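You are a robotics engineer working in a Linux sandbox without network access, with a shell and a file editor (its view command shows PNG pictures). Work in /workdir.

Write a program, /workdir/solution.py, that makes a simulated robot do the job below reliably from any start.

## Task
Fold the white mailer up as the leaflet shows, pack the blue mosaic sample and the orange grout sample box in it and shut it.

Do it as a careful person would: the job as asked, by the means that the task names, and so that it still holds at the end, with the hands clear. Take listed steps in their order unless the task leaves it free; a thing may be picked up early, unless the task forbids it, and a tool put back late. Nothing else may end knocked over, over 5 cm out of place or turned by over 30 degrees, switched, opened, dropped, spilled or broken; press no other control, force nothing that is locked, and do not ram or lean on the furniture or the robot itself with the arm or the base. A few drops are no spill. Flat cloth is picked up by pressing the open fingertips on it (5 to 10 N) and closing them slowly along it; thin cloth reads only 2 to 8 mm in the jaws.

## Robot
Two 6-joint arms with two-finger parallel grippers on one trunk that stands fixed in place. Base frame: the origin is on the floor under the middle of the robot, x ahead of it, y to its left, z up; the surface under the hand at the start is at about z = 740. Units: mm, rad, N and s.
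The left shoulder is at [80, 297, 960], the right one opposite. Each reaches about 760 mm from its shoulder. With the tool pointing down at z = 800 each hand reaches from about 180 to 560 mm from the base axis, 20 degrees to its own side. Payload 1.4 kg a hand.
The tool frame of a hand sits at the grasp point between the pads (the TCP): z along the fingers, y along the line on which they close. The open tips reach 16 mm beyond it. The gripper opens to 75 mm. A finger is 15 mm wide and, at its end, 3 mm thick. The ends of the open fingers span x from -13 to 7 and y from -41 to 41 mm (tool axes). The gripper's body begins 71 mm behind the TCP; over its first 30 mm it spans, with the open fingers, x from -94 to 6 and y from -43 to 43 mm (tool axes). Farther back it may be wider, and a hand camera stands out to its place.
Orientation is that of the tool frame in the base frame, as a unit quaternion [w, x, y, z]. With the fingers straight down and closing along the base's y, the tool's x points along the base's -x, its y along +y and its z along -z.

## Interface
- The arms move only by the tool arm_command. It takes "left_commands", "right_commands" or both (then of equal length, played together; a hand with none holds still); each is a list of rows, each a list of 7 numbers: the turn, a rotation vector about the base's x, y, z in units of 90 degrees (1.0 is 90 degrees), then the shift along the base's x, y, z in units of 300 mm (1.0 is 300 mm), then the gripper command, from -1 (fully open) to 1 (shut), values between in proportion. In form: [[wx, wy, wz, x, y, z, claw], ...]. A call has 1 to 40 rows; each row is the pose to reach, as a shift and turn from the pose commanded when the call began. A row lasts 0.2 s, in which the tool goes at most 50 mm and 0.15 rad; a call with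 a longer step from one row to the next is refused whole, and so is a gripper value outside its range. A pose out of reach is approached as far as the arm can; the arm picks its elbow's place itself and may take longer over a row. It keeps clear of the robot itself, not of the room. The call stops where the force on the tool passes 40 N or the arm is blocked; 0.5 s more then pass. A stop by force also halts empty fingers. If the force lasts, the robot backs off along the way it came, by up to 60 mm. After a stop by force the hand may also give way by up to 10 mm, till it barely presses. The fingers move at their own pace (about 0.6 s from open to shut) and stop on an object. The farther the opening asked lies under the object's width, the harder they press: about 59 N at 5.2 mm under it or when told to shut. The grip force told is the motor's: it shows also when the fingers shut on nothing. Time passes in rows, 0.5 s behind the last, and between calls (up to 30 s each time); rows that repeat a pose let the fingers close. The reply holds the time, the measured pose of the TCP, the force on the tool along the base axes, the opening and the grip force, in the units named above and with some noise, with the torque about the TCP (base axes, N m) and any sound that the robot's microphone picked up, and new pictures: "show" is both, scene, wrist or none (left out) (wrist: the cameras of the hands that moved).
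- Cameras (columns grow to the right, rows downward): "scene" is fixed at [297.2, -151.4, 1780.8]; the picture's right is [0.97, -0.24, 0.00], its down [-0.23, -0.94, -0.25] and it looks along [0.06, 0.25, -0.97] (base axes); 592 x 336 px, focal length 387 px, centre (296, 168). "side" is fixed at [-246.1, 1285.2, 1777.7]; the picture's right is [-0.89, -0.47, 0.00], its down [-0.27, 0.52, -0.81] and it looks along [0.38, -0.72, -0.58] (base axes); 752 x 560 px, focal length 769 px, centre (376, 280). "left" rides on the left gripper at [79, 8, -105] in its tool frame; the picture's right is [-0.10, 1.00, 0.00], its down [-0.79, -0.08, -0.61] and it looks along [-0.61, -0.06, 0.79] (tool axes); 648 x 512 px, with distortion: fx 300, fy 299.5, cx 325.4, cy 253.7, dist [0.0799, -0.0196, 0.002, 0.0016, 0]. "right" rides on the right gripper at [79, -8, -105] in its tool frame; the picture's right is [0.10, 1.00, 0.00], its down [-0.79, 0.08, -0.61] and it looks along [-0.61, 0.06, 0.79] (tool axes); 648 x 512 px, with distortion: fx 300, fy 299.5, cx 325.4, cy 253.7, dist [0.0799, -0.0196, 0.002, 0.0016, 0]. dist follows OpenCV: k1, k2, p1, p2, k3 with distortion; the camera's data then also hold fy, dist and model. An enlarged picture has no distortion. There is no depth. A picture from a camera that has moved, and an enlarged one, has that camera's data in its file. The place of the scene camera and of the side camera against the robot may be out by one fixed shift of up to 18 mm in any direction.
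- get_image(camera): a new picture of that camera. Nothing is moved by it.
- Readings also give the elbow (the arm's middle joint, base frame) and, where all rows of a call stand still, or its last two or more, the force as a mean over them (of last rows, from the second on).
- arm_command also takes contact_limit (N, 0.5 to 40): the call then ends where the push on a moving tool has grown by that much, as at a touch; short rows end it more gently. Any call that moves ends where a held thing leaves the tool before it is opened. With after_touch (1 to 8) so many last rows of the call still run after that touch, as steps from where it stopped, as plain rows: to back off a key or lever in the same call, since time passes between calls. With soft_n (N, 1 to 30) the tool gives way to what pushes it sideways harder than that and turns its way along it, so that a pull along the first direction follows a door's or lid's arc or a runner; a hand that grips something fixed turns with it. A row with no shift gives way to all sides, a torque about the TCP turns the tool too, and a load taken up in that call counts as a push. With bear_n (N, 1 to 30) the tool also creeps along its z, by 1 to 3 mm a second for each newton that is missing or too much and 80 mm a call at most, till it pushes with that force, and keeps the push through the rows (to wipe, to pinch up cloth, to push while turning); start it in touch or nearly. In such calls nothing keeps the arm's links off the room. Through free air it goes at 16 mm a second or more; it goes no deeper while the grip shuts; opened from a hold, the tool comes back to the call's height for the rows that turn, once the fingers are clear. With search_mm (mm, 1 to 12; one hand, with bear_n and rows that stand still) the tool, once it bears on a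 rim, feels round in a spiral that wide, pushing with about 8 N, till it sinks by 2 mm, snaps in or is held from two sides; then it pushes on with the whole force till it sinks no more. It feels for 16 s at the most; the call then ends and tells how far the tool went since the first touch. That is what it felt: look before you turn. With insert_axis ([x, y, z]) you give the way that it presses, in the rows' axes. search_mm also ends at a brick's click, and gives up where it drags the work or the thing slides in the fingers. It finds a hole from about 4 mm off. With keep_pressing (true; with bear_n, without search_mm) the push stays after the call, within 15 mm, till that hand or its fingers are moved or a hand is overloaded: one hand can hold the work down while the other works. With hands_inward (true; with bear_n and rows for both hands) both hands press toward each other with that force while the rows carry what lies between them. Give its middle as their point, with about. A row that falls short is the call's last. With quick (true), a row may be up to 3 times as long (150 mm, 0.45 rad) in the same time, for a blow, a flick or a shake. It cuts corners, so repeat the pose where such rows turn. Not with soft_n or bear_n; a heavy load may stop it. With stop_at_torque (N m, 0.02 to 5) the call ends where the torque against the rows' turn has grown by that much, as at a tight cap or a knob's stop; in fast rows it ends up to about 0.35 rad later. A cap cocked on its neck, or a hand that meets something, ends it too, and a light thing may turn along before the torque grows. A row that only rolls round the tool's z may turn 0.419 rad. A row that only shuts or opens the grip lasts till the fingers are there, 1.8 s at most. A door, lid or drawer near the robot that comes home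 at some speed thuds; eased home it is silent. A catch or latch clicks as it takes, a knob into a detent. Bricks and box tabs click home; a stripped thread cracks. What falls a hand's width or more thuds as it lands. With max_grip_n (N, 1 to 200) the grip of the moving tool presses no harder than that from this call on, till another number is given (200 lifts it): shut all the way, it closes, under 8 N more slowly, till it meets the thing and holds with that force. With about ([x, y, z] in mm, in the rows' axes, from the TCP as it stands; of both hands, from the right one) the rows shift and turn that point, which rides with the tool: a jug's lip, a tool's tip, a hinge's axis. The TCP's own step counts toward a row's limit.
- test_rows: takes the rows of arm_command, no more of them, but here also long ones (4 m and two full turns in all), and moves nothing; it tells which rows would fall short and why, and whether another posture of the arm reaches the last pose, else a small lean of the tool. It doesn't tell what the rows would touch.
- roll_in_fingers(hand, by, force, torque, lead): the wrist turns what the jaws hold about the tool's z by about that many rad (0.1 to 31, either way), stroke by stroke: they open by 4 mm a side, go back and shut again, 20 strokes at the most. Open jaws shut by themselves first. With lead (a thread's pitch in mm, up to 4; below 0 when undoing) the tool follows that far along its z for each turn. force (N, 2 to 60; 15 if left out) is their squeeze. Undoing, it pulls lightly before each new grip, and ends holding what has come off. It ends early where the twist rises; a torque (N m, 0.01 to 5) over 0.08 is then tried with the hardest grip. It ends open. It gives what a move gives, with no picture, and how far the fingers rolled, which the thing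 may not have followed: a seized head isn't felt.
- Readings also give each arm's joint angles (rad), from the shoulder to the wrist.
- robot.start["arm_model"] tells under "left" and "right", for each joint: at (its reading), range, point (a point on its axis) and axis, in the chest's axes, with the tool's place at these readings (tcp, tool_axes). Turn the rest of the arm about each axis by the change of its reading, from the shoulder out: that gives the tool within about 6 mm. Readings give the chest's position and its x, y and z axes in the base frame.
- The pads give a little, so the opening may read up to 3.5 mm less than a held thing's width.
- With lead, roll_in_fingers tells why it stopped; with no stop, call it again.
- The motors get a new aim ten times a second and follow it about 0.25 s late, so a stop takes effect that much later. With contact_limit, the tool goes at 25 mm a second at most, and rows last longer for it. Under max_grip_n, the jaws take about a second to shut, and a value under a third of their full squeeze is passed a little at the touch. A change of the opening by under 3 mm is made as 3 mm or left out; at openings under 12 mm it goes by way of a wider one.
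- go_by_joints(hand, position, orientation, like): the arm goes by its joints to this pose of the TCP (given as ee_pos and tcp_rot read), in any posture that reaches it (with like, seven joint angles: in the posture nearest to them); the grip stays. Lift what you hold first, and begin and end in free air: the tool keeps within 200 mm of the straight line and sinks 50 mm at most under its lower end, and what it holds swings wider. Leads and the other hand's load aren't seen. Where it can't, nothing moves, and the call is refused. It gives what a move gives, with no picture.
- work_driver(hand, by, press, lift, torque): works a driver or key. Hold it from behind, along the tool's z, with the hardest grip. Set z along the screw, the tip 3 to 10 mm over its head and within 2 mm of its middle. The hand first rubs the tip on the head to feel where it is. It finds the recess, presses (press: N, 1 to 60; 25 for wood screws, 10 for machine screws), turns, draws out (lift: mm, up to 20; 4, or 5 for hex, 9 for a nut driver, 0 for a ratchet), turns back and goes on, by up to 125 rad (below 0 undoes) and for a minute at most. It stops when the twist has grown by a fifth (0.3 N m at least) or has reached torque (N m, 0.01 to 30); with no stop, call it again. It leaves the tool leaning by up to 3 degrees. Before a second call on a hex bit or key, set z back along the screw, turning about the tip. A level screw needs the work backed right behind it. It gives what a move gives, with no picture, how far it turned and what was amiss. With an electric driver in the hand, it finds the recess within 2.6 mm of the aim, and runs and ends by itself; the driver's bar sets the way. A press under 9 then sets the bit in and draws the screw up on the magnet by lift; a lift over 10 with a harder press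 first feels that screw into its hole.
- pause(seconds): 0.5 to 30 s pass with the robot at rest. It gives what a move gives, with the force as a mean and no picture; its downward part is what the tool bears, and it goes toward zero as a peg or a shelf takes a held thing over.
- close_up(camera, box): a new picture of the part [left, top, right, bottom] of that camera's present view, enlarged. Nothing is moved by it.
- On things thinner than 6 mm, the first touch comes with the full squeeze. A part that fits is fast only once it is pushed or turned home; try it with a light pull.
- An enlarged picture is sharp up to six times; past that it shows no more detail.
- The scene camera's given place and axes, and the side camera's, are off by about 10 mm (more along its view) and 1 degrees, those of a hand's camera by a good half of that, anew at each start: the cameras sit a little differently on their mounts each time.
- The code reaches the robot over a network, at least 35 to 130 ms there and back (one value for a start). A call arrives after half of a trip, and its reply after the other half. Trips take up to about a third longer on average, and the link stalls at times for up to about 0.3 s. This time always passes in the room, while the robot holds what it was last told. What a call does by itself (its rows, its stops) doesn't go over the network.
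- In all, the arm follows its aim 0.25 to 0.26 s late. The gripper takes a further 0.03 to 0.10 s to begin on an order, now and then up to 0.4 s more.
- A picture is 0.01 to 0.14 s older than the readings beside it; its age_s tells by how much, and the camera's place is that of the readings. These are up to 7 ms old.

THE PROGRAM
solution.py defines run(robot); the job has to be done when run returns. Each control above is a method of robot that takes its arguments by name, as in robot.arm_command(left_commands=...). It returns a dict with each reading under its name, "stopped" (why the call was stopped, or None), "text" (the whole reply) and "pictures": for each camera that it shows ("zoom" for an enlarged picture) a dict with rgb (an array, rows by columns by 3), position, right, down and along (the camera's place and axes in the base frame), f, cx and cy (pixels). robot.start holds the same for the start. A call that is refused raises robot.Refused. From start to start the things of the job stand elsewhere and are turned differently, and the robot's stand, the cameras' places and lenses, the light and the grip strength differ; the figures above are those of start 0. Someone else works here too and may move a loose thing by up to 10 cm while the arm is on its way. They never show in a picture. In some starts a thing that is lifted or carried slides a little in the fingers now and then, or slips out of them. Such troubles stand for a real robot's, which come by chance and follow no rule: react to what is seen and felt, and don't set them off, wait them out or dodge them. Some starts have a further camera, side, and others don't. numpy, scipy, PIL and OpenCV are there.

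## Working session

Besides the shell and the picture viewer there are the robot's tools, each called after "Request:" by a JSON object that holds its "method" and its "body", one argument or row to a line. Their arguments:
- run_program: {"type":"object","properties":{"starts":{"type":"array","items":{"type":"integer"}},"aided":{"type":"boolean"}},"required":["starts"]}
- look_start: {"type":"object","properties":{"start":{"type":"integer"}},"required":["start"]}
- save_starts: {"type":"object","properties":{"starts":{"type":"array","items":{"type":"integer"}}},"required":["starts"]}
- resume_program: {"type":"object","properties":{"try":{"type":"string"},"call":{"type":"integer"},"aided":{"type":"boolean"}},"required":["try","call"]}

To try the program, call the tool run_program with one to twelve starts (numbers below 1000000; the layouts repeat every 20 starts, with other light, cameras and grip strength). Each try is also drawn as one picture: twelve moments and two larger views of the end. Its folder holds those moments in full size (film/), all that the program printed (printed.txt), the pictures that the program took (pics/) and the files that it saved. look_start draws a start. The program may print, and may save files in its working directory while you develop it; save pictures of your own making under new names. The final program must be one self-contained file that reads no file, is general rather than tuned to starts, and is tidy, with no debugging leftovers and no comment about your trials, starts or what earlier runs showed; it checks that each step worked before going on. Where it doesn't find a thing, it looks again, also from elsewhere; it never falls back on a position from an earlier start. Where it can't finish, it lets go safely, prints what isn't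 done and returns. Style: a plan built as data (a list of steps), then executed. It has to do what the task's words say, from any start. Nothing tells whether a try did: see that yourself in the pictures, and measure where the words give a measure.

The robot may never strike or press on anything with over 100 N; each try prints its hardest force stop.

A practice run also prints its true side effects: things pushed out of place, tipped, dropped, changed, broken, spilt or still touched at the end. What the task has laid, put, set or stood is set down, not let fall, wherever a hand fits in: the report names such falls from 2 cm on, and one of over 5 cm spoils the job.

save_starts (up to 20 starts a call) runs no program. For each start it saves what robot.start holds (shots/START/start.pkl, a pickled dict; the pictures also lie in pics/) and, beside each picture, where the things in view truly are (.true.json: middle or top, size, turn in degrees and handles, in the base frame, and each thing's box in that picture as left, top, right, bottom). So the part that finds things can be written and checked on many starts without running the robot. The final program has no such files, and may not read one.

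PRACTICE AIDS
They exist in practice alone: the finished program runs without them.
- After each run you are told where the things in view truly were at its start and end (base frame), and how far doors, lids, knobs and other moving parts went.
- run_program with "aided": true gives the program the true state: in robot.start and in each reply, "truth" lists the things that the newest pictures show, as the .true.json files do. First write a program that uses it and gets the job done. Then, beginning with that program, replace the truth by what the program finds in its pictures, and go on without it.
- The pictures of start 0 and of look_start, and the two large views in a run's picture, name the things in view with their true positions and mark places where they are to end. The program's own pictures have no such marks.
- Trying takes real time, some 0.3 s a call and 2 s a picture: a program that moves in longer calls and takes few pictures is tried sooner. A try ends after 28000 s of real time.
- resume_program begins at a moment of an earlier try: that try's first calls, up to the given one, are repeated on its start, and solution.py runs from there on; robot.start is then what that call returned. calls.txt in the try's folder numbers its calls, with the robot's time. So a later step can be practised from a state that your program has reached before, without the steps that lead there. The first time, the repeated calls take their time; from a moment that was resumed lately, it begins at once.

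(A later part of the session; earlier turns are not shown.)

```bash
cd /workdir/dev; cat rig.py calib.py
```

```text
# ---------------------------------------------------------------- the hands

WIDE = 75.0
ERROR_PRIOR = vec(*[0] * 12, 0.6e-3, 1e-3, 10e-3, 3e-3, 0, 0, 0, 0, -0.006)
ERROR_SIGMA = vec(0.02, 0.02, 0.02, 0.05, 0.05, 0.06, 6, 6, 6, 0.008, 0.008, 0.008,
                  0.5e-3, 1e-3, 3e-3, 3e-3, 2, 2, 1.5, 0.003, 0.003)
PLAY = vec(0.0025, 0.0006, 0, 0, 0.0012, 0.001)
FLEX = vec(0.06, 0.06, 0.07, 0.08, 0.06, 0.06)


def rows_between(side, q0, q1):
    """How many rows a straight way in the joints needs."""
    fastest = 0
    poses = [chain(side, q0 + (q1 - q0) * t)[:2] for t in np.linspace(0, 1, 9 if np.abs(q1 - q0).max() > 0.1 else 2)]
    for (p0, R0), (p1, R1) in zip(poses, poses[1:]):
        shift = np.linalg.norm(p1 - p0 - TIP * (R1 - R0)[:, 2])
        fastest = max(fastest, shift / 44, np.linalg.norm(rotvec(R1 @ R0.T)) / 0.135)
    return max(1, math.ceil(fastest * (len(poses) - 1)))


class Hand:
    """One arm: its readings, what it was last told, and how its readings err."""

    def __init__(self, side, start):
        self.side = side
        self.error = ERROR_PRIOR.copy()
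        self.read(start)
        self.aim = self.q.copy()
        self.way = np.zeros(6)
        self.jaws = min(self.gap, WIDE)
        self.push = np.zeros(6)
        self.goal = self.pose()
        pic, (tip, R, _, _) = start["pictures"][side], chain(side, self.q)
        self.mount = R.T @ (pic["position"] - tip), R.T @ axes_of(pic)

    def read(self, reply):
        j, s = reply[self.side + "_joint angles"], (-1 if self.side == "left" else 1)
        q = vec(s * j[0], j[1], j[3], j[4], -s * (j[5] - math.pi / 2), s * j[6])
        self.q = q
        self.gap = reply[self.side + "_finger_gap"]
        self.grip = reply[self.side + "_grip_force"]
        self.force = np.array(reply[self.side + "_ft_force"], float)

    def drift(self, q, error):
        return error[:6] + vec(0, *error[12:16], 0) * gravity_torque(self.side, q)

    def model(self, q, give, error):
        """True fingertip pose for these motor angles."""
        tip, R, _, _ = chain(self.side, q + self.drift(q, error) - give)
        tilt, foot = rot([*error[19:21], 0]), SHOULDER[self.side]
        return foot + error[16:19] + tilt @ (tip - foot), tilt @ R

    def lean(self):
        """How far the links trail their motors, by play and by bending under a push."""
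        lag = self.aim - self.q
        return PLAY * np.tanh(lag / 0.003) + FLEX * (lag - np.clip(lag, SAG - DEAD_BAND, SAG + DEAD_BAND))

    def pose(self):
        return self.model(self.q, self.lean(), self.error)

    def felt(self):
        """The force with which the fingertip pushes, as the joints' lag shows it."""
        A = jacobian(self.side, self.q)[:3].T / 1000 / (STIFFNESS * DEAD_BAND)[:, None]
        return np.linalg.solve(A.T @ A + 0.01 * np.eye(3), A.T @ ((self.aim - self.q - SAG) / DEAD_BAND))

    def lens(self, error):
        return self.mount[0] + error[6:9], rot(error[9:12]) @ self.mount[1]

    def camera(self):
        (tip, R), (p, C) = self.pose(), self.lens(self.error)
        return tip + R @ p, R @ C

    def posture(self, tip, R):
        """Motor angles for a true fingertip pose, or None."""
        tilt, foot = rot([*self.error[19:21], 0]), SHOULDER[self.side]
        q = solve(self.side, foot + tilt.T @ (tip - foot - self.error[16:19]), tilt.T @ R)
        return None if q is None else q - self.drift(q, self.error)

    def rows(self, aims):
        """Rows of an arm command for a list of (joint aim, jaws)."""
        (p0, R0, _, _), rows = chain(self.side, self.aim), []
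        for q, jaws in aims:
            p, R, _, _ = chain(self.side, q)
            shift = p - p0 - TIP * (R - R0)[:, 2]
            rows.append(np.r_[rotvec(R @ R0.T) / (math.pi / 2), shift / 300, np.clip(1 - 2 * jaws / WIDE, -1, 1)].tolist())
        return rows


class Trouble(Exception):
    pass


class Rig:
    """Both hands, moved along true fingertip paths in spite of soft, sticky joints."""

    def __init__(self, robot):
        self.robot = robot
        self.reply, self.clicks = robot.start, 0
        self.hands = {side: Hand(side, robot.start) for side in SHOULDER}
        self.views = {k: v for k, v in robot.start["pictures"].items() if k not in SHOULDER}

    def call(self, name, **args):
        self.reply = getattr(self.robot, name)(**args)
        self.clicks += sum(line.count("click") for line in self.reply["text"].splitlines() if line.startswith("heard"))
        if "left_ee_pos" in self.reply:
            for hand in self.hands.values():
                hand.read(self.reply)
        return self.reply

    def send(self, aims, tries=5, **options):
        """Plays lists of (joint aim, jaws), one list for each moving hand; card that slides off a finger does not end them."""
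        count = max(len(a) for a in aims.values())
        aims = {s: a + [a[-1]] * (count - len(a)) for s, a in aims.items()}
        steps = {s: [] for s in aims}
        last = {s: self.hands[s].aim for s in aims}
        for k in range(count):
            parts = max(rows_between(s, last[s], a[k][0]) for s, a in aims.items())
            for s, a in aims.items():
                steps[s] += [(last[s] + (a[k][0] - last[s]) * (i + 1) / parts, a[k][1]) for i in range(parts)]
                last[s] = a[k][0]
        total = len(next(iter(steps.values())))
        for first in range(0, total, 40):
            args = {s + "_commands": self.hands[s].rows(a[first:first + 40]) for s, a in steps.items()}
            reply = self.call("arm_command", **args, **(options if first + 40 >= total else {}))
            halted = reply["stopped"] or ("short" in reply["text"] and reply["text"])
            for s, a in steps.items():
                hand = self.hands[s]
                hand.aim, hand.jaws = a[first:first + 40][-1]
                if halted:
                    hand.aim = hand.q.copy()
            if halted and "left the tool" in halted and tries:
                row = re.search(r"row (\d+)", reply["text"])
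                done = min(first + int(row[1]) - 1, total - 1) if row else first
                return self.send({s: a[done:] for s, a in steps.items()}, tries - 1, **options)
            if halted:
                for s in steps:
                    self.hands[s].goal, self.hands[s].push = self.hands[s].pose(), np.zeros(6)
                raise Trouble("the arm was stopped: " + halted)

    def aims_along(self, side, stops, step=30.0, turn=7.0):
        """Joint aims through stops (tip, axes, jaws, push); None keeps the last value."""
        hand = self.hands[side]
        (tip0, R0), jaws, push0 = hand.goal, hand.jaws, hand.push
        q0, out = hand.q, []
        for stop in stops:
            tip, R, jaws, push = [b if a is None else a for a, b in zip([*stop, None, None, None], (tip0, R0, jaws, push0))]
            push, w = np.r_[push, 0, 0, 0, 0, 0][:6], rotvec(R @ R0.T)
            n = max(1, math.ceil(np.linalg.norm(tip - tip0) / step), math.ceil(math.degrees(np.linalg.norm(w)) / turn),
                    math.ceil(np.linalg.norm((push - push0)[:3]) / 4))
            for t in np.arange(1, n + 1) / n:
                q = hand.posture(tip0 + t * (tip - tip0), rot(t * w) @ R0)
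                if slack(q) < 0:
                    raise Trouble("the %s hand cannot reach %s" % (side, np.round(tip)))
                hand.way = np.clip(hand.way + (q - q0) / 0.0015, -1, 1)
                free = q + SAG + (DEAD_BAND + PLAY) * hand.way
                lead = jacobian(side, q).T @ (push0 + t * (push - push0)) / 1000 * (1 + FLEX) / STIFFNESS
                while np.abs(lead).max() > 0.01 and trunk_room(arm_balls(side, free + lead, jaws)).min() < 0:
                    lead *= 0.9
                out.append((np.clip(free + lead, Q_MIN, Q_MAX), jaws))
                q0 = q
            tip0, R0, push0 = tip, R, push
        hand.goal, hand.push = (tip0, R0), push0
        return out

    def move(self, paths, step=30.0, turn=7.0, rest=1, **options):
        aims = {s: self.aims_along(s, stops, step, turn) for s, stops in paths.items()}
        self.send({s: a + [a[-1]] * rest for s, a in aims.items()}, **options)

    def swing(self, side, postures, jaws=None, **options):
        """Goes by the joints through these postures, in free air."""
        hand, aims = self.hands[side], []
        for q0, q in zip([hand.q, *postures], postures):
            hand.way = np.clip((q - q0) / 0.0015, -1, 1)
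            aims.append((q + SAG + DEAD_BAND * hand.way, hand.jaws if jaws is None else jaws))
        hand.goal, hand.push = hand.model(postures[-1], PLAY * hand.way, hand.error), np.zeros(6)
        self.send({side: aims + aims[-1:]}, **options)

    def settle(self, *sides, within=1.2, tries=3):
        """Trims the aim of free hands till their tips stand at the goal."""
        for _ in range(tries):
            aims = {}
            for s in sides:
                hand = self.hands[s]
                if np.linalg.norm(hand.pose()[0] - hand.goal[0]) < within:
                    continue
                miss = hand.posture(*hand.goal) - hand.posture(*hand.pose())
                way = np.sign(miss) * (np.abs(miss) * np.linalg.norm(jacobian(s, hand.q)[:3], axis=0) > 0.4)
                lead = way * np.maximum(way * (hand.aim - hand.q), 0.8 * DEAD_BAND + way * SAG)
                hand.way = np.where(way == 0, hand.way, way)
                aims[s] = [(np.clip(np.where(way == 0, hand.aim, hand.q + miss + lead), Q_MIN, Q_MAX), hand.jaws)] * 2
            if not aims:
                return
            self.send(aims)

    def track(self, side, stops, most=8.0, **options):
        """Goes through the stops one by one, and pushes harder, by most newtons at most, where the tip falls behind."""
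        hand, extra = self.hands[side], np.zeros(6)
        for tip, R, jaws, push in stops:
            self.move({side: [(tip, R, jaws, np.r_[push, 0, 0, 0][:6] + extra)]}, **{"rest": 0, **options})
            J = jacobian(side, hand.q)[:3]
            extra[:3] += np.linalg.solve(J / STIFFNESS @ J.T / 1000 + 0.8 * np.eye(3), hand.goal[0] - hand.pose()[0])
            extra *= most / max(most, np.linalg.norm(extra))
            self.peek("track %s" % np.round(extra[:3], 1), side)

    def anchor(self, side):
        """Takes the place where the hand stands as its goal."""
        hand = self.hands[side]
        hand.goal, hand.way = hand.pose(), np.zeros(6)

    def touch(self, side, way, far, force=5.0, step=1.5):
        """Feels along way till the tip meets something; returns whether it did."""
        hand = self.hands[side]
        start, R = hand.goal
        for k in range(1, int(far / step) + 1):
            before = hand.pose()[0]
            self.move({side: [(start + way * step * k, R)]}, rest=0)
            if k > 1 and hand.felt() @ way > force and (hand.pose()[0] - before) @ way < 0.5 * step:
                self.anchor(side)
                return True
        return False


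# ---------------------------------------------------------------- the flat blank as a calibration target

OUTLINE = [
    [(-126.7, 11), (-126.7, 100)], [(-124.5, 100), (-122.5, 135)], [(-122, 135), (-110, 159.5), (-70, 159.5)],
    [(-65.5, 160), (-65.5, 166.5)], [(-61.7, 168), (-58.2, 233.6), (-46, 233.6)], [(-21, 233.6), (21, 233.6)],
    [(46, 233.6), (58.2, 233.6), (61.7, 168)], [(65.5, 166.5), (65.5, 160)],
    [(70, 159.6), (110.2, 159.6), (122.5, 135)], [(123, 135), (125, 100)],
    [(131, 97.5), (135.2, 109.5), (147.5, 122.6), (165.8, 136.3), (183, 146), (227.5, 146), (245, 92)],
    [(254, 87.5), (290, 87.5)], [(309.5, 67), (309.5, 0)],
    [(46.8, 99), (20.5, 99), (20.5, 94.6), (46.8, 94.6), (46.8, 99)],
    [(-20.5, 99), (-46.8, 99), (-46.8, 94.6), (-20.5, 94.6), (-20.5, 99)]]
APEXES = np.array([[5.5, -38.7, -0.5], [5.5, 38.7, -0.5]])


def outline_points():
    points, normals = [], []
    for line in OUTLINE:
        for a, b in zip(np.array(line, float), np.array(line[1:], float)):
            length = np.linalg.norm(b - a)
            t = (b - a) / length
            for s in np.arange(1.5, length - 1.2, 3):
                for m in (1, -1):
                    points.append([a[0] + s * t[0], m * (a[1] + s * t[1]), 3])
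                    normals.append([-t[1], m * t[0], 0])
    return np.array(points), np.array(normals)


def fit_blank(pic, p, C, reaches=(34, 24, 14, 8, 4, 3)):
    """Refines a camera's pose (p, C) in the blank's frame; returns it with the count of matched edge points."""
    P, N = outline_points()
    blue = cv2.GaussianBlur(pic["rgb"][..., 2].astype(np.float32), (0, 0), 0.7)
    dark = (cv2.GaussianBlur(pic["rgb"].max(2), (0, 0), 1.5) < 60).astype(np.uint8)
    dark = cv2.dilate(cv2.morphologyEx(dark, cv2.MORPH_OPEN, np.ones((9, 9))), np.ones((11, 11)))
    size = vec(*blue.shape[::-1])
    index = np.arange(len(P))
    for reach in reaches:
        uv = project(pic, (P - p) @ C)
        along = project(pic, (P + np.cross(N, [0, 0, 0.5]) - p) @ C) - uv
        n = along[:, ::-1] * [1, -1] / (np.linalg.norm(along, axis=1)[:, None] + 1e-9)
        n *= np.sign(((project(pic, (P + 0.5 * N - p) @ C) - uv) * n).sum(1))[:, None]
        s = np.arange(-reach - 1, reach + 1.01, 0.5)
        line = uv[:, None] + s[None, :, None] * n[:, None]
        profile = sample(blue, line)
        fall = (profile[:, :-2] - profile[:, 2:]) * (1 - sample(dark, line, 0)[:, 1:-1])
        k = np.clip(np.argmax(fall * (1 - 0.5 * (s[1:-1] / reach) ** 2), 1), 1, fall.shape[1] - 2)
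        a, b, c = fall[index, k - 1], fall[index, k], fall[index, k + 1]
        found = uv + n * (s[1:-1][k] + 0.5 * np.clip(0.5 * (a - c) / np.minimum(a - 2 * b + c, -1e-3), -1, 1))[:, None]
        seen = ((P - p) @ C[:, 2] > 30) & (uv > 4).all(1) & (uv < size - 4).all(1) & (b > 6)

        def miss(x):
            return ((project(pic, (P - p - x[:3]) @ rot(x[3:] / 200) @ C) - found) * n).sum(1)

        for _ in range(4):
            r = miss(np.zeros(6))
            J = np.column_stack([(miss(e) - r) / 1e-3 for e in np.eye(6) * 1e-3])
            w = seen / (1 + (r / max(0.5, reach / 6)) ** 2) ** 2
            information = J.T @ (J * w[:, None])
            x = -np.linalg.solve(information + 0.01 * np.eye(6), J.T @ (w * r))
            p, C = p + x[:3], rot(x[3:] / 200) @ C
    good = seen & (np.abs(r) < 1.2)
    return p, C, information, good.sum(), good.sum() / max(seen.sum(), 1)


def find_apexes(pics):
    """Pixels of the two open fingertips, from pictures with changing backgrounds."""
    steady = np.percentile([pic["rgb"][..., 2] for pic in pics], 85, axis=0).astype(np.float32)
    out = []
    for a, b in ((170, 328), (328, 490)):
        part = steady[150:300, a:b]
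        level = (np.percentile(part[-25:], 5) + np.median(part[:30])) / 2
        big = cv2.resize(part, None, fx=8, fy=8, interpolation=cv2.INTER_CUBIC)
        _, labels, stats, _ = cv2.connectedComponentsWithStats((big < level).astype(np.uint8))
        v, u = np.nonzero(labels == 1 + np.argmax(stats[1:, 4]))
        out.append((a + (u[v < v.min() + 8].mean() + 0.5) / 8, 150 + v.min() / 8))
    return np.array(out)


def adjust(rig, shots, place):
    """Fits both arms' errors and the blank's place (x, y, heading) to the shots."""
    sides, n = list(shots), len(ERROR_PRIOR)
    apexes = {s: find_apexes([shot["pic"] for shot in shots[s]]) for s in sides if len(shots[s]) >= 3}

    def misfit(x, side):
        hand, error = rig.hands[side], ERROR_PRIOR + x[:n] * ERROR_SIGMA
        origin, B = vec(place[0] + x[n], place[1] + x[n + 1], TABLE), rz(place[2] + x[n + 2] / 4)
        lens_p, lens_C = hand.lens(error)
        out = [x[:n]]
        for shot in shots[side]:
            tip, R = hand.model(shot["q"], shot["lean"], error)
            E = B.T @ R @ lens_C @ shot["C"].T
            out.append(shot["weight"] @ vec(*(B.T @ (tip + R @ lens_p - origin) - shot["p"]), 200 * E[2, 1], 200 * E[0, 2], 200 * E[1, 0]))
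        if side in apexes:
            out.append(3 * (project(shots[side][0]["pic"], (APEXES - lens_p) @ lens_C) - apexes[side]).ravel())
        return np.concatenate(out)

    x = np.concatenate([(rig.hands[s].error - ERROR_PRIOR) / ERROR_SIGMA for s in sides] + [np.zeros(3)])
    for _ in range(4):
        H, g = np.diag([0.0] * (len(x) - 3) + [0.003] * 3), np.zeros(len(x))
        for k, s in enumerate(sides):
            own = np.r_[k * n:k * n + n, len(x) - 3:len(x)]
            r = misfit(x[own], s)
            J = np.column_stack([(misfit(x[own] + e, s) - r) / 1e-3 for e in np.eye(n + 3) * 1e-3])
            w = np.ones(len(r))
            w[n:] = 1 / np.sqrt(1 + (r[n:] / 2) ** 2)
            H[np.ix_(own, own)] += J.T @ (J * w[:, None])
            g[own] += J.T @ (w * r)
        x -= np.linalg.solve(H, g)
    for k, s in enumerate(sides):
        rig.hands[s].error = ERROR_PRIOR + x[k * n:k * n + n] * ERROR_SIGMA
        rig.hands[s].misfit = np.sqrt(np.mean(misfit(np.r_[x[k * n:k * n + n], x[-3:]], s)[n:] ** 2))
    return place + x[-3:] * [1, 1, 0.25]


def shot_of(hand, pic, place):
    origin, B = vec(place[0], place[1], TABLE), rz(place[2])
    p, C = hand.camera()
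    p, C, information, count, share = fit_blank(pic, B.T @ (p - origin), B.T @ C)
    if count < 100 or share < 0.6:
        return None
    spread = np.linalg.inv(information + 1e-4 * np.eye(6)) * 2 + np.diag([0.6] * 3 + [0.4] * 3) ** 2
    return dict(pic=pic, q=hand.q.copy(), lean=hand.lean(), p=p, C=C, weight=np.linalg.cholesky(np.linalg.inv(spread)).T)
```

```bash
cd /workdir/dev; cat box.py see.py
```

```text
# ---------------------------------------------------------------- the mailer as hinged panels

def mailer_panels():
    """name: (parent, a point of its crease, the way from the crease to its far edge, outline on the flat blank)."""
    def band(a, b, half):
        return [(a, -half), (b, -half), (b, half), (a, half)]

    panels = {"floor": (None, (0, 0), (1, 0), band(-64, 64, 103)),
              "front": ("floor", (-64, 0), (-1, 0), band(-126.7, -64, 100)),
              "back": ("floor", (64, 0), (1, 0), band(64, 127, 100)),
              "lid": ("back", (127, 0), (1, 0), band(127, 251, 92)),
              "flap": ("lid", (251, 0), (1, 0), [(251, -87.5), (296, -87.5), (309.5, -73), (309.5, 73), (296, 87.5), (251, 87.5)])}
    ear = [(67.3, 100), (125, 100), (122.5, 135), (110.2, 159.5), (67.3, 159.5)]
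    wing = [(129.5, 92), (245, 92), (227.5, 146), (183, 146), (165.8, 136.3), (147.5, 122.6), (135.2, 109.5)]
    for side, s in (("left", 1), ("right", -1)):
        for name, parent, crease, outline in (
                ("front ear", "front", 100, [(-x, y) for x, y in ear]), ("back ear", "back", 100, ear), ("wing", "lid", 92, wing),
                ("outer", "floor", 103, [(-65.5, 103), (65.5, 103), (65.5, 166), (-65.5, 166)]),
                ("top", side + " outer", 166, [(-62, 166), (62, 166), (62, 173), (-62, 173)]),
                ("inner", side + " top", 173, [(-61.5, 173), (61.5, 173), (58.2, 233.6), (-58.2, 233.6)])):
            panels[side + " " + name] = (parent, (0, s * crease), (0, s), [(x, s * y) for x, y in outline])
    return panels


PANELS = mailer_panels()
CARD = 3.0
UP, DOWN = vec(0, 0, 1), vec(0, 0, -1)


def folded(angles):
    """Each panel's turn and shift from the flat blank, in the mailer's frame."""
    frames = {"floor": (np.eye(3), np.zeros(3))}
    for name, (parent, point, way, _) in PANELS.items():
        if parent:
            R0, t0 = frames[parent]
            R, p = rot(cross(vec(*way, 0), UP) * math.radians(angles.get(name, 0))), vec(*point, 1.5)
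            frames[name] = R0 @ R, t0 + R0 @ (p - R @ p)
    return frames


def half_planes(outline):
    P = np.array(outline, float)
    N = (np.roll(P, -1, 0) - P)[:, ::-1] * [1, -1]
    N *= np.sign(((P - P.mean(0)) * N).sum(1))[:, None] / np.linalg.norm(N, axis=1)[:, None]
    return N, (N * P).sum(1)


BORDERS = {name: half_planes(panel[3]) for name, panel in PANELS.items()}


def panel_distance(name, frame_, points):
    Q = (points - frame_[1]) @ frame_[0]
    N, d = BORDERS[name]
    beside, above = (Q[:, :2] @ N.T - d).max(1), np.abs(Q[:, 2] - 1.5) - 1.5
    return np.hypot(np.maximum(beside, 0), np.maximum(above, 0)) + np.minimum(np.maximum(beside, above), 0)


# ---------------------------------------------------------------- the robot as balls

def beads(a, b, radius, count):
    return np.column_stack([np.linspace(a, b, count), np.full(count, radius)])


def finger_balls():
    balls = []
    for depth in (1.5, 4, 7, 10, 14, 18, 23, 28, 34, 41, 49, 58, 68):
        r = np.interp(depth, (0, 16, 36, 56, 66), (3, 6, 12, 22, 27)) / 2
        back = np.interp(depth, (0, 16, 36, 51, 66), (-6, -20, -41, -58, -96))
        balls.append(beads((back + r, r, -depth), (6 - r, r, -depth), r, math.ceil((6 - back) / r / 1.7)))
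    return np.vstack(balls)


FINGER = finger_balls()
PALM = np.vstack([beads((-82, y, -96), (-6, y, -96), 14, 5) for y in (-30, -10, 10, 30)]
                 + [beads((-44, 0, -125), (-44, 0, -200), 29, 5), beads((0, 0, -134), (65, 0, -134), 7, 6)])


def fingers(gap):
    finger = FINGER + [0, gap / 2, 0, 0]
    return np.vstack([finger, finger * [1, -1, 1, 1]])


def arm_balls(side, q, gap):
    """Balls (x, y, z, radius) that fill the hand and the arm; the two fingers come first."""
    tip, R, P, A = chain(side, q)
    tool = np.vstack([fingers(gap), PALM, [85, 8 if side == "left" else -8, -134, 22]])
    tool[:, :3] = tip + tool[:, :3] @ R.T
    return np.vstack([tool, beads(P[4] - 20 * A[4], P[4] + 65 * A[4], 30, 5),
                      beads(P[3], 0.6 * P[3] + 0.4 * P[4] + 40 * A[4], 32, 3), beads(P[3], P[2], 32, 9)])


def block_distance(points, low, high):
    d = np.maximum(vec(*low) - points, points - vec(*high))
    return np.linalg.norm(np.maximum(d, 0), axis=1) + np.minimum(d.max(1), 0)


def trunk_room(balls):
    return block_distance(balls[:, :3], (-100, -450, 795), (160, 450, 860)) - balls[:, 3] - 15


class Mailer:
    """Where the mailer lies (x, y, heading), how far each crease is folded, and how far its left side is tilted up."""

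    def __init__(self, place, angles=(), tilt=0.0):
        self.place, self.angles, self.tilt = np.array(place, float), {**dict.fromkeys(PANELS, 0.0), **dict(angles)}, tilt

    def but(self, angles=(), **changes):
        return Mailer(**{**vars(self), **changes, "angles": {**self.angles, **dict(angles)}})

    def way(self, *v):
        return rz(self.place[2]) @ vec(*v)

    def at(self, *p):
        return vec(*self.place[:2], TABLE) + self.way(*p)

    def locate(self, point):
        return (point - self.at(0, 0, 0)) @ rz(self.place[2])

    def axes(self, x, y, spin):
        """Tool axes: the wrist leans x degrees toward the lid and y to the left; the camera is turned by spin from the lid's side."""
        return rz(self.place[2]) @ ry(x) @ rx(-y) @ frame(DOWN, (cosd(spin), sind(spin), 0))

    def frames(self):
        B, T, edge = rz(self.place[2]), rx(self.tilt), vec(0, -103 * np.sign(self.tilt), 1.5)
        return {name: (B @ T @ R, self.at(*(edge + T @ (t - edge)))) for name, (R, t) in folded(self.angles).items()}


class Crease:
    """Places and tool axes round a panel's crease; angles count from the panel lying flat."""

    def __init__(self, mailer, name):
        parent, point, way, outline = PANELS[name]
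        R, t = mailer.frames()[parent]
        self.width = ((np.array(outline) - point) @ way).max()
        self.stiffness = np.ptp(np.array(outline) @ np.abs(way[::-1])) * 0.0218
        self.origin, self.out, self.up = R @ vec(*point, 1.5) + t, R @ vec(*way, 0), R[:, 2]
        self.along = R @ vec(abs(way[1]), abs(way[0]), 0)

    def ray(self, angle):
        return self.out * cosd(angle) + self.up * sind(angle)

    def at(self, along, radius, angle=0, above=0):
        return self.origin + along * self.along + radius * self.ray(angle) + above * self.ray(angle + 90)

    def axes(self, roll, lean, flip):
        """Jaws across the crease: square to a panel at the angle roll, leaning along the crease."""
        y, z = flip * self.ray(roll), -cosd(lean) * self.ray(roll + 90) - sind(lean) * self.along
        return np.column_stack([cross(y, z), y, z])

    def locate(self, point):
        d = point - self.origin
        return d @ self.along, d @ self.out, d @ self.up

    def angle_of(self, way):
        return (math.degrees(math.atan2(way @ self.up, way @ self.out)) + 90) % 360 - 90


# ---------------------------------------------------------------- seeing

NAMES = list(PANELS)


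def turns(axis, degrees):
    return Rotation.from_rotvec(np.outer(np.radians(degrees), axis)).as_matrix()


def branch(name):
    """The panels that turn with this one."""
    return [NAMES.index(name)] + [k for child in NAMES if PANELS[child][0] == name for k in branch(child)]


def slot(name):
    """Where a crease's angle stands in the mailer's state."""
    return NAMES.index(name) + 2


def state_of(mailer):
    return np.r_[mailer.place, [mailer.angles[name] for name in NAMES[1:]]]


def grid(state, ranges):
    """States round this one; ranges maps an index of the state to (reach, step)."""
    axes = [step * np.arange(-int(reach / step), int(reach / step) + 1) for reach, step in ranges.values()]
    states = np.tile(state, (math.prod(map(len, axes)), 1))
    states[:, list(ranges)] += np.stack(np.meshgrid(*axes), -1).reshape(len(states), -1)
    return states


class View:
    """A picture, where it was taken from (give or take doubt mm), and the balls that hide things in it."""

    def __init__(self, pic, eye, axes, balls, doubt):
        self.pic, self.eye, self.axes, self.doubt, self.cache = pic, eye, axes, doubt, {}
        self.size = vec(*pic["rgb"].shape[1::-1])
        balls = balls[np.linalg.norm(balls[:, :3] - eye, axis=1) > balls[:, 3] + 12]
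        self.centres, self.radii = balls[:, :3] - eye, balls[:, 3]

    def pixels(self, points):
        return project(self.pic, (points - self.eye) @ self.axes)

    def shows(self, points):
        ways = points - self.eye
        far, uv = np.linalg.norm(ways, axis=1)[:, None], self.pixels(points)
        along = ways / far @ self.centres.T
        hidden = (along > 0) & (along < far + self.radii) & ((self.centres ** 2).sum(1) - along ** 2 < self.radii ** 2)
        return ~hidden.any(1) & (ways @ self.axes[:, 2] > 25) & (uv > 5).all(1) & (uv < self.size - 5).all(1)

    def normals(self, points, along, outward):
        uv = self.pixels(points)
        n = (self.pixels(points + along) - uv)[:, ::-1] * [1, -1]
        return n * (np.sign(((self.pixels(points + outward) - uv) * n).sum(1)) / (np.linalg.norm(n, axis=1) + 1e-9))[:, None]

    def slopes(self, tint):
        """The gradient of a mix of the colours' logarithms; shading cancels in it."""
        if tint not in self.cache:
            mix = np.log(cv2.GaussianBlur(self.pic["rgb"].astype(np.float32), (0, 0), 0.8) + 10) @ np.float32(tint)
            self.cache[tint] = cv2.Sobel(mix, -1, 1, 0) / 8, cv2.Sobel(mix, -1, 0, 1) / 8
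        return self.cache[tint]

    def steps(self, tint, uv, n):
        gx, gy = (sample(g, uv) for g in self.slopes(tint))
        return gx * n[..., 0] + gy * n[..., 1] - 1.2 * np.abs(gx * n[..., 1] - gy * n[..., 0])

    def step_maps(self, tint, radius):
        """For 16 directions: how clear a step lies within radius of each pixel, from 0 to 255."""
        if (tint, radius) not in self.cache:
            if radius:
                disc = cv2.getStructuringElement(cv2.MORPH_ELLIPSE, (2 * radius + 1,) * 2)
                maps = [cv2.blur(cv2.dilate(m, disc), (radius | 1,) * 2) for m in self.step_maps(tint, 0)]
            else:
                (gx, gy), ways = self.slopes(tint), [(cosd(a), sind(a)) for a in np.arange(0, 360, 22.5)]
                maps = [np.clip((gx * c + gy * s - np.abs(gx * s - gy * c) - 0.012) * 7000, 0, 255).astype(np.uint8) for c, s in ways]
            self.cache[tint, radius] = np.array(maps)
        return self.cache[tint, radius]

    def support(self, tint, uv, n, radius):
        sector = np.round(np.arctan2(n[..., 1], n[..., 0]) * 8 / math.pi).astype(int) % 16
        u, v = (np.clip(uv[..., i], 0, self.size[i] - 1).astype(int) for i in (0, 1))
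        return self.step_maps(tint, int(np.clip(round(radius), 1, 30)))[sector, v, u] / 255


class Shape:
    """A thing whose rims show as steps of colour. Its state begins with x, y and heading."""
    tint, parts = (1, 0, -1), 1

    def places(self, states, local, owner):
        R, t = self.posed(states)
        points = np.empty((len(states), len(local), 3))
        for k in np.unique(owner):
            points[:, owner == k] = local[owner == k] @ R[:, k].transpose(0, 2, 1) + t[:, k, None]
        return points

    def scores(self, views, state, states, slop, parts=None):
        """How well each of the states, which lie round state, explains the views; slop is in mm."""
        total = np.zeros(len(states))
        for view in views:
            local, owner, n = self.rims(view, state)
            mine = np.flatnonzero(np.isin(owner, range(self.parts) if parts is None else parts))
            stride = len(mine) * len(states) // 1500000 + 1
            local, owner, n = (a[mine[::stride]] for a in (local, owner, n))
            if len(local):
                scale = view.pic["f"] / np.median((self.places(state[None], local, owner)[0] - view.eye) @ view.axes[:, 2])
                uv = view.pixels(self.places(states, local, owner))
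                total += stride * (view.support(self.tint, uv, n, scale * math.hypot(slop, 0.6 * view.doubt)) - 0.35).sum(1)
        return total

    def leverage(self, view, state):
        """The rim points' pixels, normals and parts, and how far they move with each part of the state and a shift of the camera."""
        local, owner, n = self.rims(view, state)
        points = self.places(state + 0.05 * np.vstack([np.zeros(len(state)), np.eye(len(state))]), local, owner)
        uv = view.pixels(np.concatenate([points, points[0] + 0.05 * np.eye(3)[:, None]]))
        return uv[0], n, owner, ((uv[1:] - uv[0]) * n).sum(2).T / 0.05

    @staticmethod
    def information(view, J, weights):
        """What weighted rim points tell of the state, with the camera's own error taken out."""
        H = J.T @ (J * weights[:, None])
        gain = np.linalg.solve(H[-3:, -3:] + np.eye(3) / view.doubt ** 2, H[-3:, :-3]).T
        return H[:-3, :-3] - gain @ H[-3:, :-3], gain

    def refine(self, views, prior, spread, state):
        """Fits the state to the nearest steps."""
        shifts = np.zeros((len(views), 3))
        for reach in (6, 4, 3, 2.5, 2):
            H, g, counts, parts = np.diag(spread ** -2.0), (prior - state) / spread ** 2, np.zeros((2, self.parts)), []
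            for view, shift in zip(views, shifts):
                uv, n, owner, J = self.leverage(view, state)
                s = (J[:, -3:] @ shift)[:, None] + np.arange(-reach, reach + 0.01, 0.5)
                steps = view.steps(self.tint, uv[:, None] + s[..., None] * n[:, None], n[:, None])
                rows, k = np.arange(len(s)), np.argmax(np.minimum(steps, 0.06 + 0.2 * steps) * (1 - 0.4 * np.linspace(-1, 1, s.shape[1]) ** 2), 1)
                inside, k = (k > 0) & (k < s.shape[1] - 1), np.clip(k, 1, s.shape[1] - 2)
                a, b, c = (steps[rows, k + i] for i in (-1, 0, 1))
                miss = s[rows, k] + 0.5 * np.clip(0.5 * (a - c) / np.minimum(a - 2 * b + c, -1e-4), -1, 1)
                found = inside * np.clip((b - 0.012) / 0.02, 0, 1) / (1 + ((miss - J[:, -3:] @ shift) / (0.6 * reach)) ** 4)
                weights = found / 1.5 ** 2
                part, gain = self.information(view, J, weights)
                pull = J.T @ (weights * miss)
                H, g = H + part, g + pull[:-3] - gain @ pull[-3:]
                counts += [np.bincount(owner, w, self.parts) for w in (None, found)]
                parts.append((J, weights, miss))
            change = np.linalg.solve(H, g)
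            state = state + change
            for view, shift, (J, weights, miss) in zip(views, shifts, parts):
                K = J[:, -3:] * weights[:, None]
                shift[:] = np.linalg.solve(K.T @ J[:, -3:] + np.eye(3) / view.doubt ** 2, K.T @ (miss - J[:, :-3] @ change))
        return Fit(state, H, *counts)

    def home_in(self, views, state, reach, turn, parts=None):
        """The best place within reach mm and turn degrees, from coarse to fine."""
        slop = 9
        while slop > 1.5:
            slop = np.clip(reach / 5, 1.5, 8)
            step, best = math.degrees(slop / self.radius), []
            for middle in grid(state, {2: (turn + 8, 16) if turn > 8 else (0, 1)}):
                states = grid(middle, {0: (reach, slop), 1: (reach, slop), 2: (min(turn, 8), min(step, 8))})
                merit = self.scores(views, middle, states, 0.8 * slop, parts) - 4 * ((states - state) ** 2)[:, :2].sum(1) / reach ** 2
                best.append((merit.max(), tuple(states[np.argmax(merit)])))
            state, reach, turn = vec(*max(best)[1]), 1.5 * slop, 1.5 * step
        return state


class Fit:
    """A fitted state, its information, and for each part how many rim points were sought and found."""

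    def __init__(self, state, information, sought, found):
        self.state, self.information, self.sought, self.found = state, information, sought, found
        self.doubt = np.sqrt(np.diag(np.linalg.inv(information)))

    def seen(self, parts=slice(None), least=8, share=0.45):
        return self.found[parts].sum() >= max(least, share * self.sought[parts].sum())


def rim_points():
    """Points round each panel on the flat blank: x, y, outward normal, panel, and whether they lie on a crease."""
    rows = []
    for k, (name, (_, _, _, outline)) in enumerate(PANELS.items()):
        creases = [(vec(*p), vec(*way)) for other, (parent, p, way, _) in PANELS.items() if parent and name in (other, parent)]
        for a, b, n in zip(np.array(outline, float), np.roll(outline, -1, 0), BORDERS[name][0]):
            count = int(np.linalg.norm(b - a) / 6)
            bent = any(abs((a - p) @ way) + abs((b - p) @ way) < 0.1 for p, way in creases)
            for x, y in (a + (b - a) * (i + 0.5) / count for i in range(count)):
                notch, tab = x < -126 and abs(y) < 11, abs(y) > 233 and 20 < abs(x) < 47
                if not (notch or tab or name.endswith("top") or name == "floor"):
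                    rows.append((x, y, *n, k, bent))
    slots = product((-42, -34, -26, 26, 34, 42), (1, -1), ((99, -1), (94.6, 1)))
    return np.array(rows + [(x, s * y, 0, s * n, 0, False) for x, s, (y, n) in slots], float)


class Card(Shape):
    """The mailer: white faces against the warmer table and their own brown cut edges."""
    parts, radius = len(NAMES), 170
    rim = rim_points()
    fences = np.array([np.resize(np.column_stack(BORDERS[name]), (7, 3)) for name in NAMES])

    def posed(self, states):
        R, t = [turns(UP, states[:, 2])], [np.column_stack([states[:, :2], np.full(len(states), TABLE)])]
        for name in NAMES[1:]:
            parent, point, way, _ = PANELS[name]
            R0, t0, hinge, angles = R[NAMES.index(parent)], t[NAMES.index(parent)], vec(*point, 1.5), states[:, slot(name)]
            R.append(R0 @ turns(cross(vec(*way, 0), UP), angles if np.ptp(angles) else angles[:1]))
            t.append(t0 + R0 @ hinge - R[-1] @ hinge)
        return np.stack(R, 1), np.stack(t, 1)

    def first_hits(self, R, t, eye, points, own=-1):
        """For rays from the eye through the points: where (1 at the point) each first meets a panel other than its own."""
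        E, Q = np.einsum("pi,pij->pj", eye - t, R)[:, None], (points - t[:, None]) @ R
        share = (1.5 - E[..., 2]) / (Q[..., 2] - E[..., 2] + 1e-9)
        spot = E[..., :2] + share[..., None] * (Q - E)[..., :2]
        within = (spot @ self.fences[..., :2].transpose(0, 2, 1) - self.fences[:, None, :, 2]).max(2) < 0.8
        return np.where(within & (share > 0) & (np.arange(self.parts)[:, None] != own), share, np.inf).min(0)

    def rims(self, view, state):
        """The rim points that should show a step: their places in their panels' frames, their panels, their normals in the picture."""
        (R,), (t,) = self.posed(state[None])
        owner, bent = self.rim[:, 4].astype(int), self.rim[:, 5] > 0
        F, shift = R[owner], t[owner]
        inner = np.einsum("ni,ni->n", view.eye - shift, F[:, :, 2]) > 1.5
        local = np.column_stack([self.rim[:, :2] + 1.5 * self.rim[:, 2:4] * bent[:, None], CARD * inner])
        points, outward = np.einsum("nij,nj->ni", F, local) + shift, np.einsum("nij,nj->ni", F[:, :, :2], self.rim[:, 2:4])
        along, back = np.cross(outward, F[:, :, 2]), view.eye - points
        far, across = np.linalg.norm(back, axis=1), np.cross(along, back)
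        across *= (np.sign((across * outward).sum(1)) / (np.linalg.norm(across, axis=1) + 1e-9))[:, None]
        keep = view.shows(points) & ~(bent & inner) & (np.abs((along * back).sum(1)) < 0.92 * far)
        keep[keep] = self.first_hits(R, t, view.eye, (points - outward)[keep], owner[keep]) > 1 - 1 / far[keep]
        brown = ~bent & ((outward * back).sum(1) > 0.35 * far) | (owner == 0)
        keep[keep] = brown[keep] | np.isinf(self.first_hits(R, t, view.eye, (points + 3 * across)[keep], owner[keep]))
        return local[keep], owner[keep], view.normals(points[keep], along[keep], across[keep])

    def fit(self, views, prior, moved, doubted=()):
        """Seeks the state round the prior: its place by moved mm, the doubted creases widely, the others a little."""
        spread = vec(moved, moved, moved / 3, *[10 if name in doubted else 0.01 if name.endswith(("outer", "top", "inner")) else 2 for name in NAMES[1:]])
        sure = [k for k in range(self.parts) if not any(k in branch(name) for name in doubted)]
        state = self.home_in(views, prior, 2.5 * moved, min(moved * 0.8, 40), sure)
        for share, slop in ((2.5, 3), (0.7, 1.5)):
            for name in sorted({"back", "lid", *doubted}, key=NAMES.index):
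                pair = [slot(n) for n in (name, {"back": "lid", "lid": "flap"}.get(name, name))]
                states = grid(state, {k: (share * spread[k], slop / 2) for k in pair})
                state = states[np.argmax(self.scores(views, state, states, slop, branch(name)) - 1.5 * (((states - prior) / spread) ** 2).sum(1))]
        return self.refine(views, prior, spread, state)

    def sweep(self, views, state, name):
        """The state with that crease at its best angle of all."""
        best = []
        for angle in range(0, 121, 15):
            middle = np.where(np.arange(len(state)) == slot(name), angle, state)
            states = grid(middle, {slot(name): (7.5, 1.5)})
            merit = self.scores(views, middle, states, 2, branch(name))
            best.append((merit.max(), tuple(states[np.argmax(merit)])))
        return vec(*max(best)[1])


BLANK = Card()


class Block(Shape):
    """A sample, known by its outline; its state ends with the height of its foot."""
    radius, screen = 55, None

    def __init__(self, size, tint, grip, weight, across):
        self.size, self.tint, self.grip, self.weight, self.across = vec(*size), tint, grip, weight, across
        rows = []
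        for k, i, j in product(range(3), (1, -1), (1, -1)):
            along, a, b = np.roll(np.eye(3), -k, 0) * [[1], [i], [j]]
            for s in np.arange(3.5, size[k] - 3, 4):
                rows.append([(a + b - along + UP) * self.size / 2 + s * along, along, a, b])
        self.rim = np.array(rows)

    def posed(self, states):
        return turns(UP, states[:, 2])[:, None], states[:, None, [0, 1, 3]]

    def rims(self, view, state):
        points, along, a, b = (self.rim @ rz(state[2]).T).transpose(1, 0, 2)
        points = points + state[[0, 1, 3]]
        facing = [(face * (view.eye - points)).sum(1) > 0 for face in (a, b)]
        keep = (facing[0] != facing[1]) & view.shows(points)
        if self.screen is not None:
            (R,), (t,) = BLANK.posed(state_of(self.screen)[None])
            keep &= BLANK.first_hits(R, t, view.eye, points) > 1
        return self.rim[keep, 0], np.zeros(keep.sum(), int), view.normals(points[keep], along[keep], (a + b)[keep])

    def fit(self, views, prior, reach, turn):
        state = self.home_in(views, prior, reach, turn)
        states = grid(state, {0: (6, 2), 1: (6, 2), 3: (12, 4)})
        state = states[np.argmax(self.scores(views, state, states, 1.5) - ((states[:, 3] - prior[3]) / 6) ** 2)]
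        return self.refine(views, np.r_[state[:3], prior[3]], vec(10, 10, 10, 8), state)


SAMPLES = {"blue mosaic sample": Block((105, 50, 17), (1, 0, -1), grip=30, weight=2.0, across=35),
           "orange grout sample box": Block((90, 46, 18), (-1, 2, -1), grip=9, weight=0.5, across=-35)}


def cover(side, q, gap, margin):
    """Balls that hide what an arm hides."""
    _, _, P, _ = chain(side, q)
    balls = np.vstack([arm_balls(side, q, gap), beads(P[2], P[1], 42, 8)])
    return balls + np.outer(margin + 0.25 * balls[:, 3], (0, 0, 0, 1))
```

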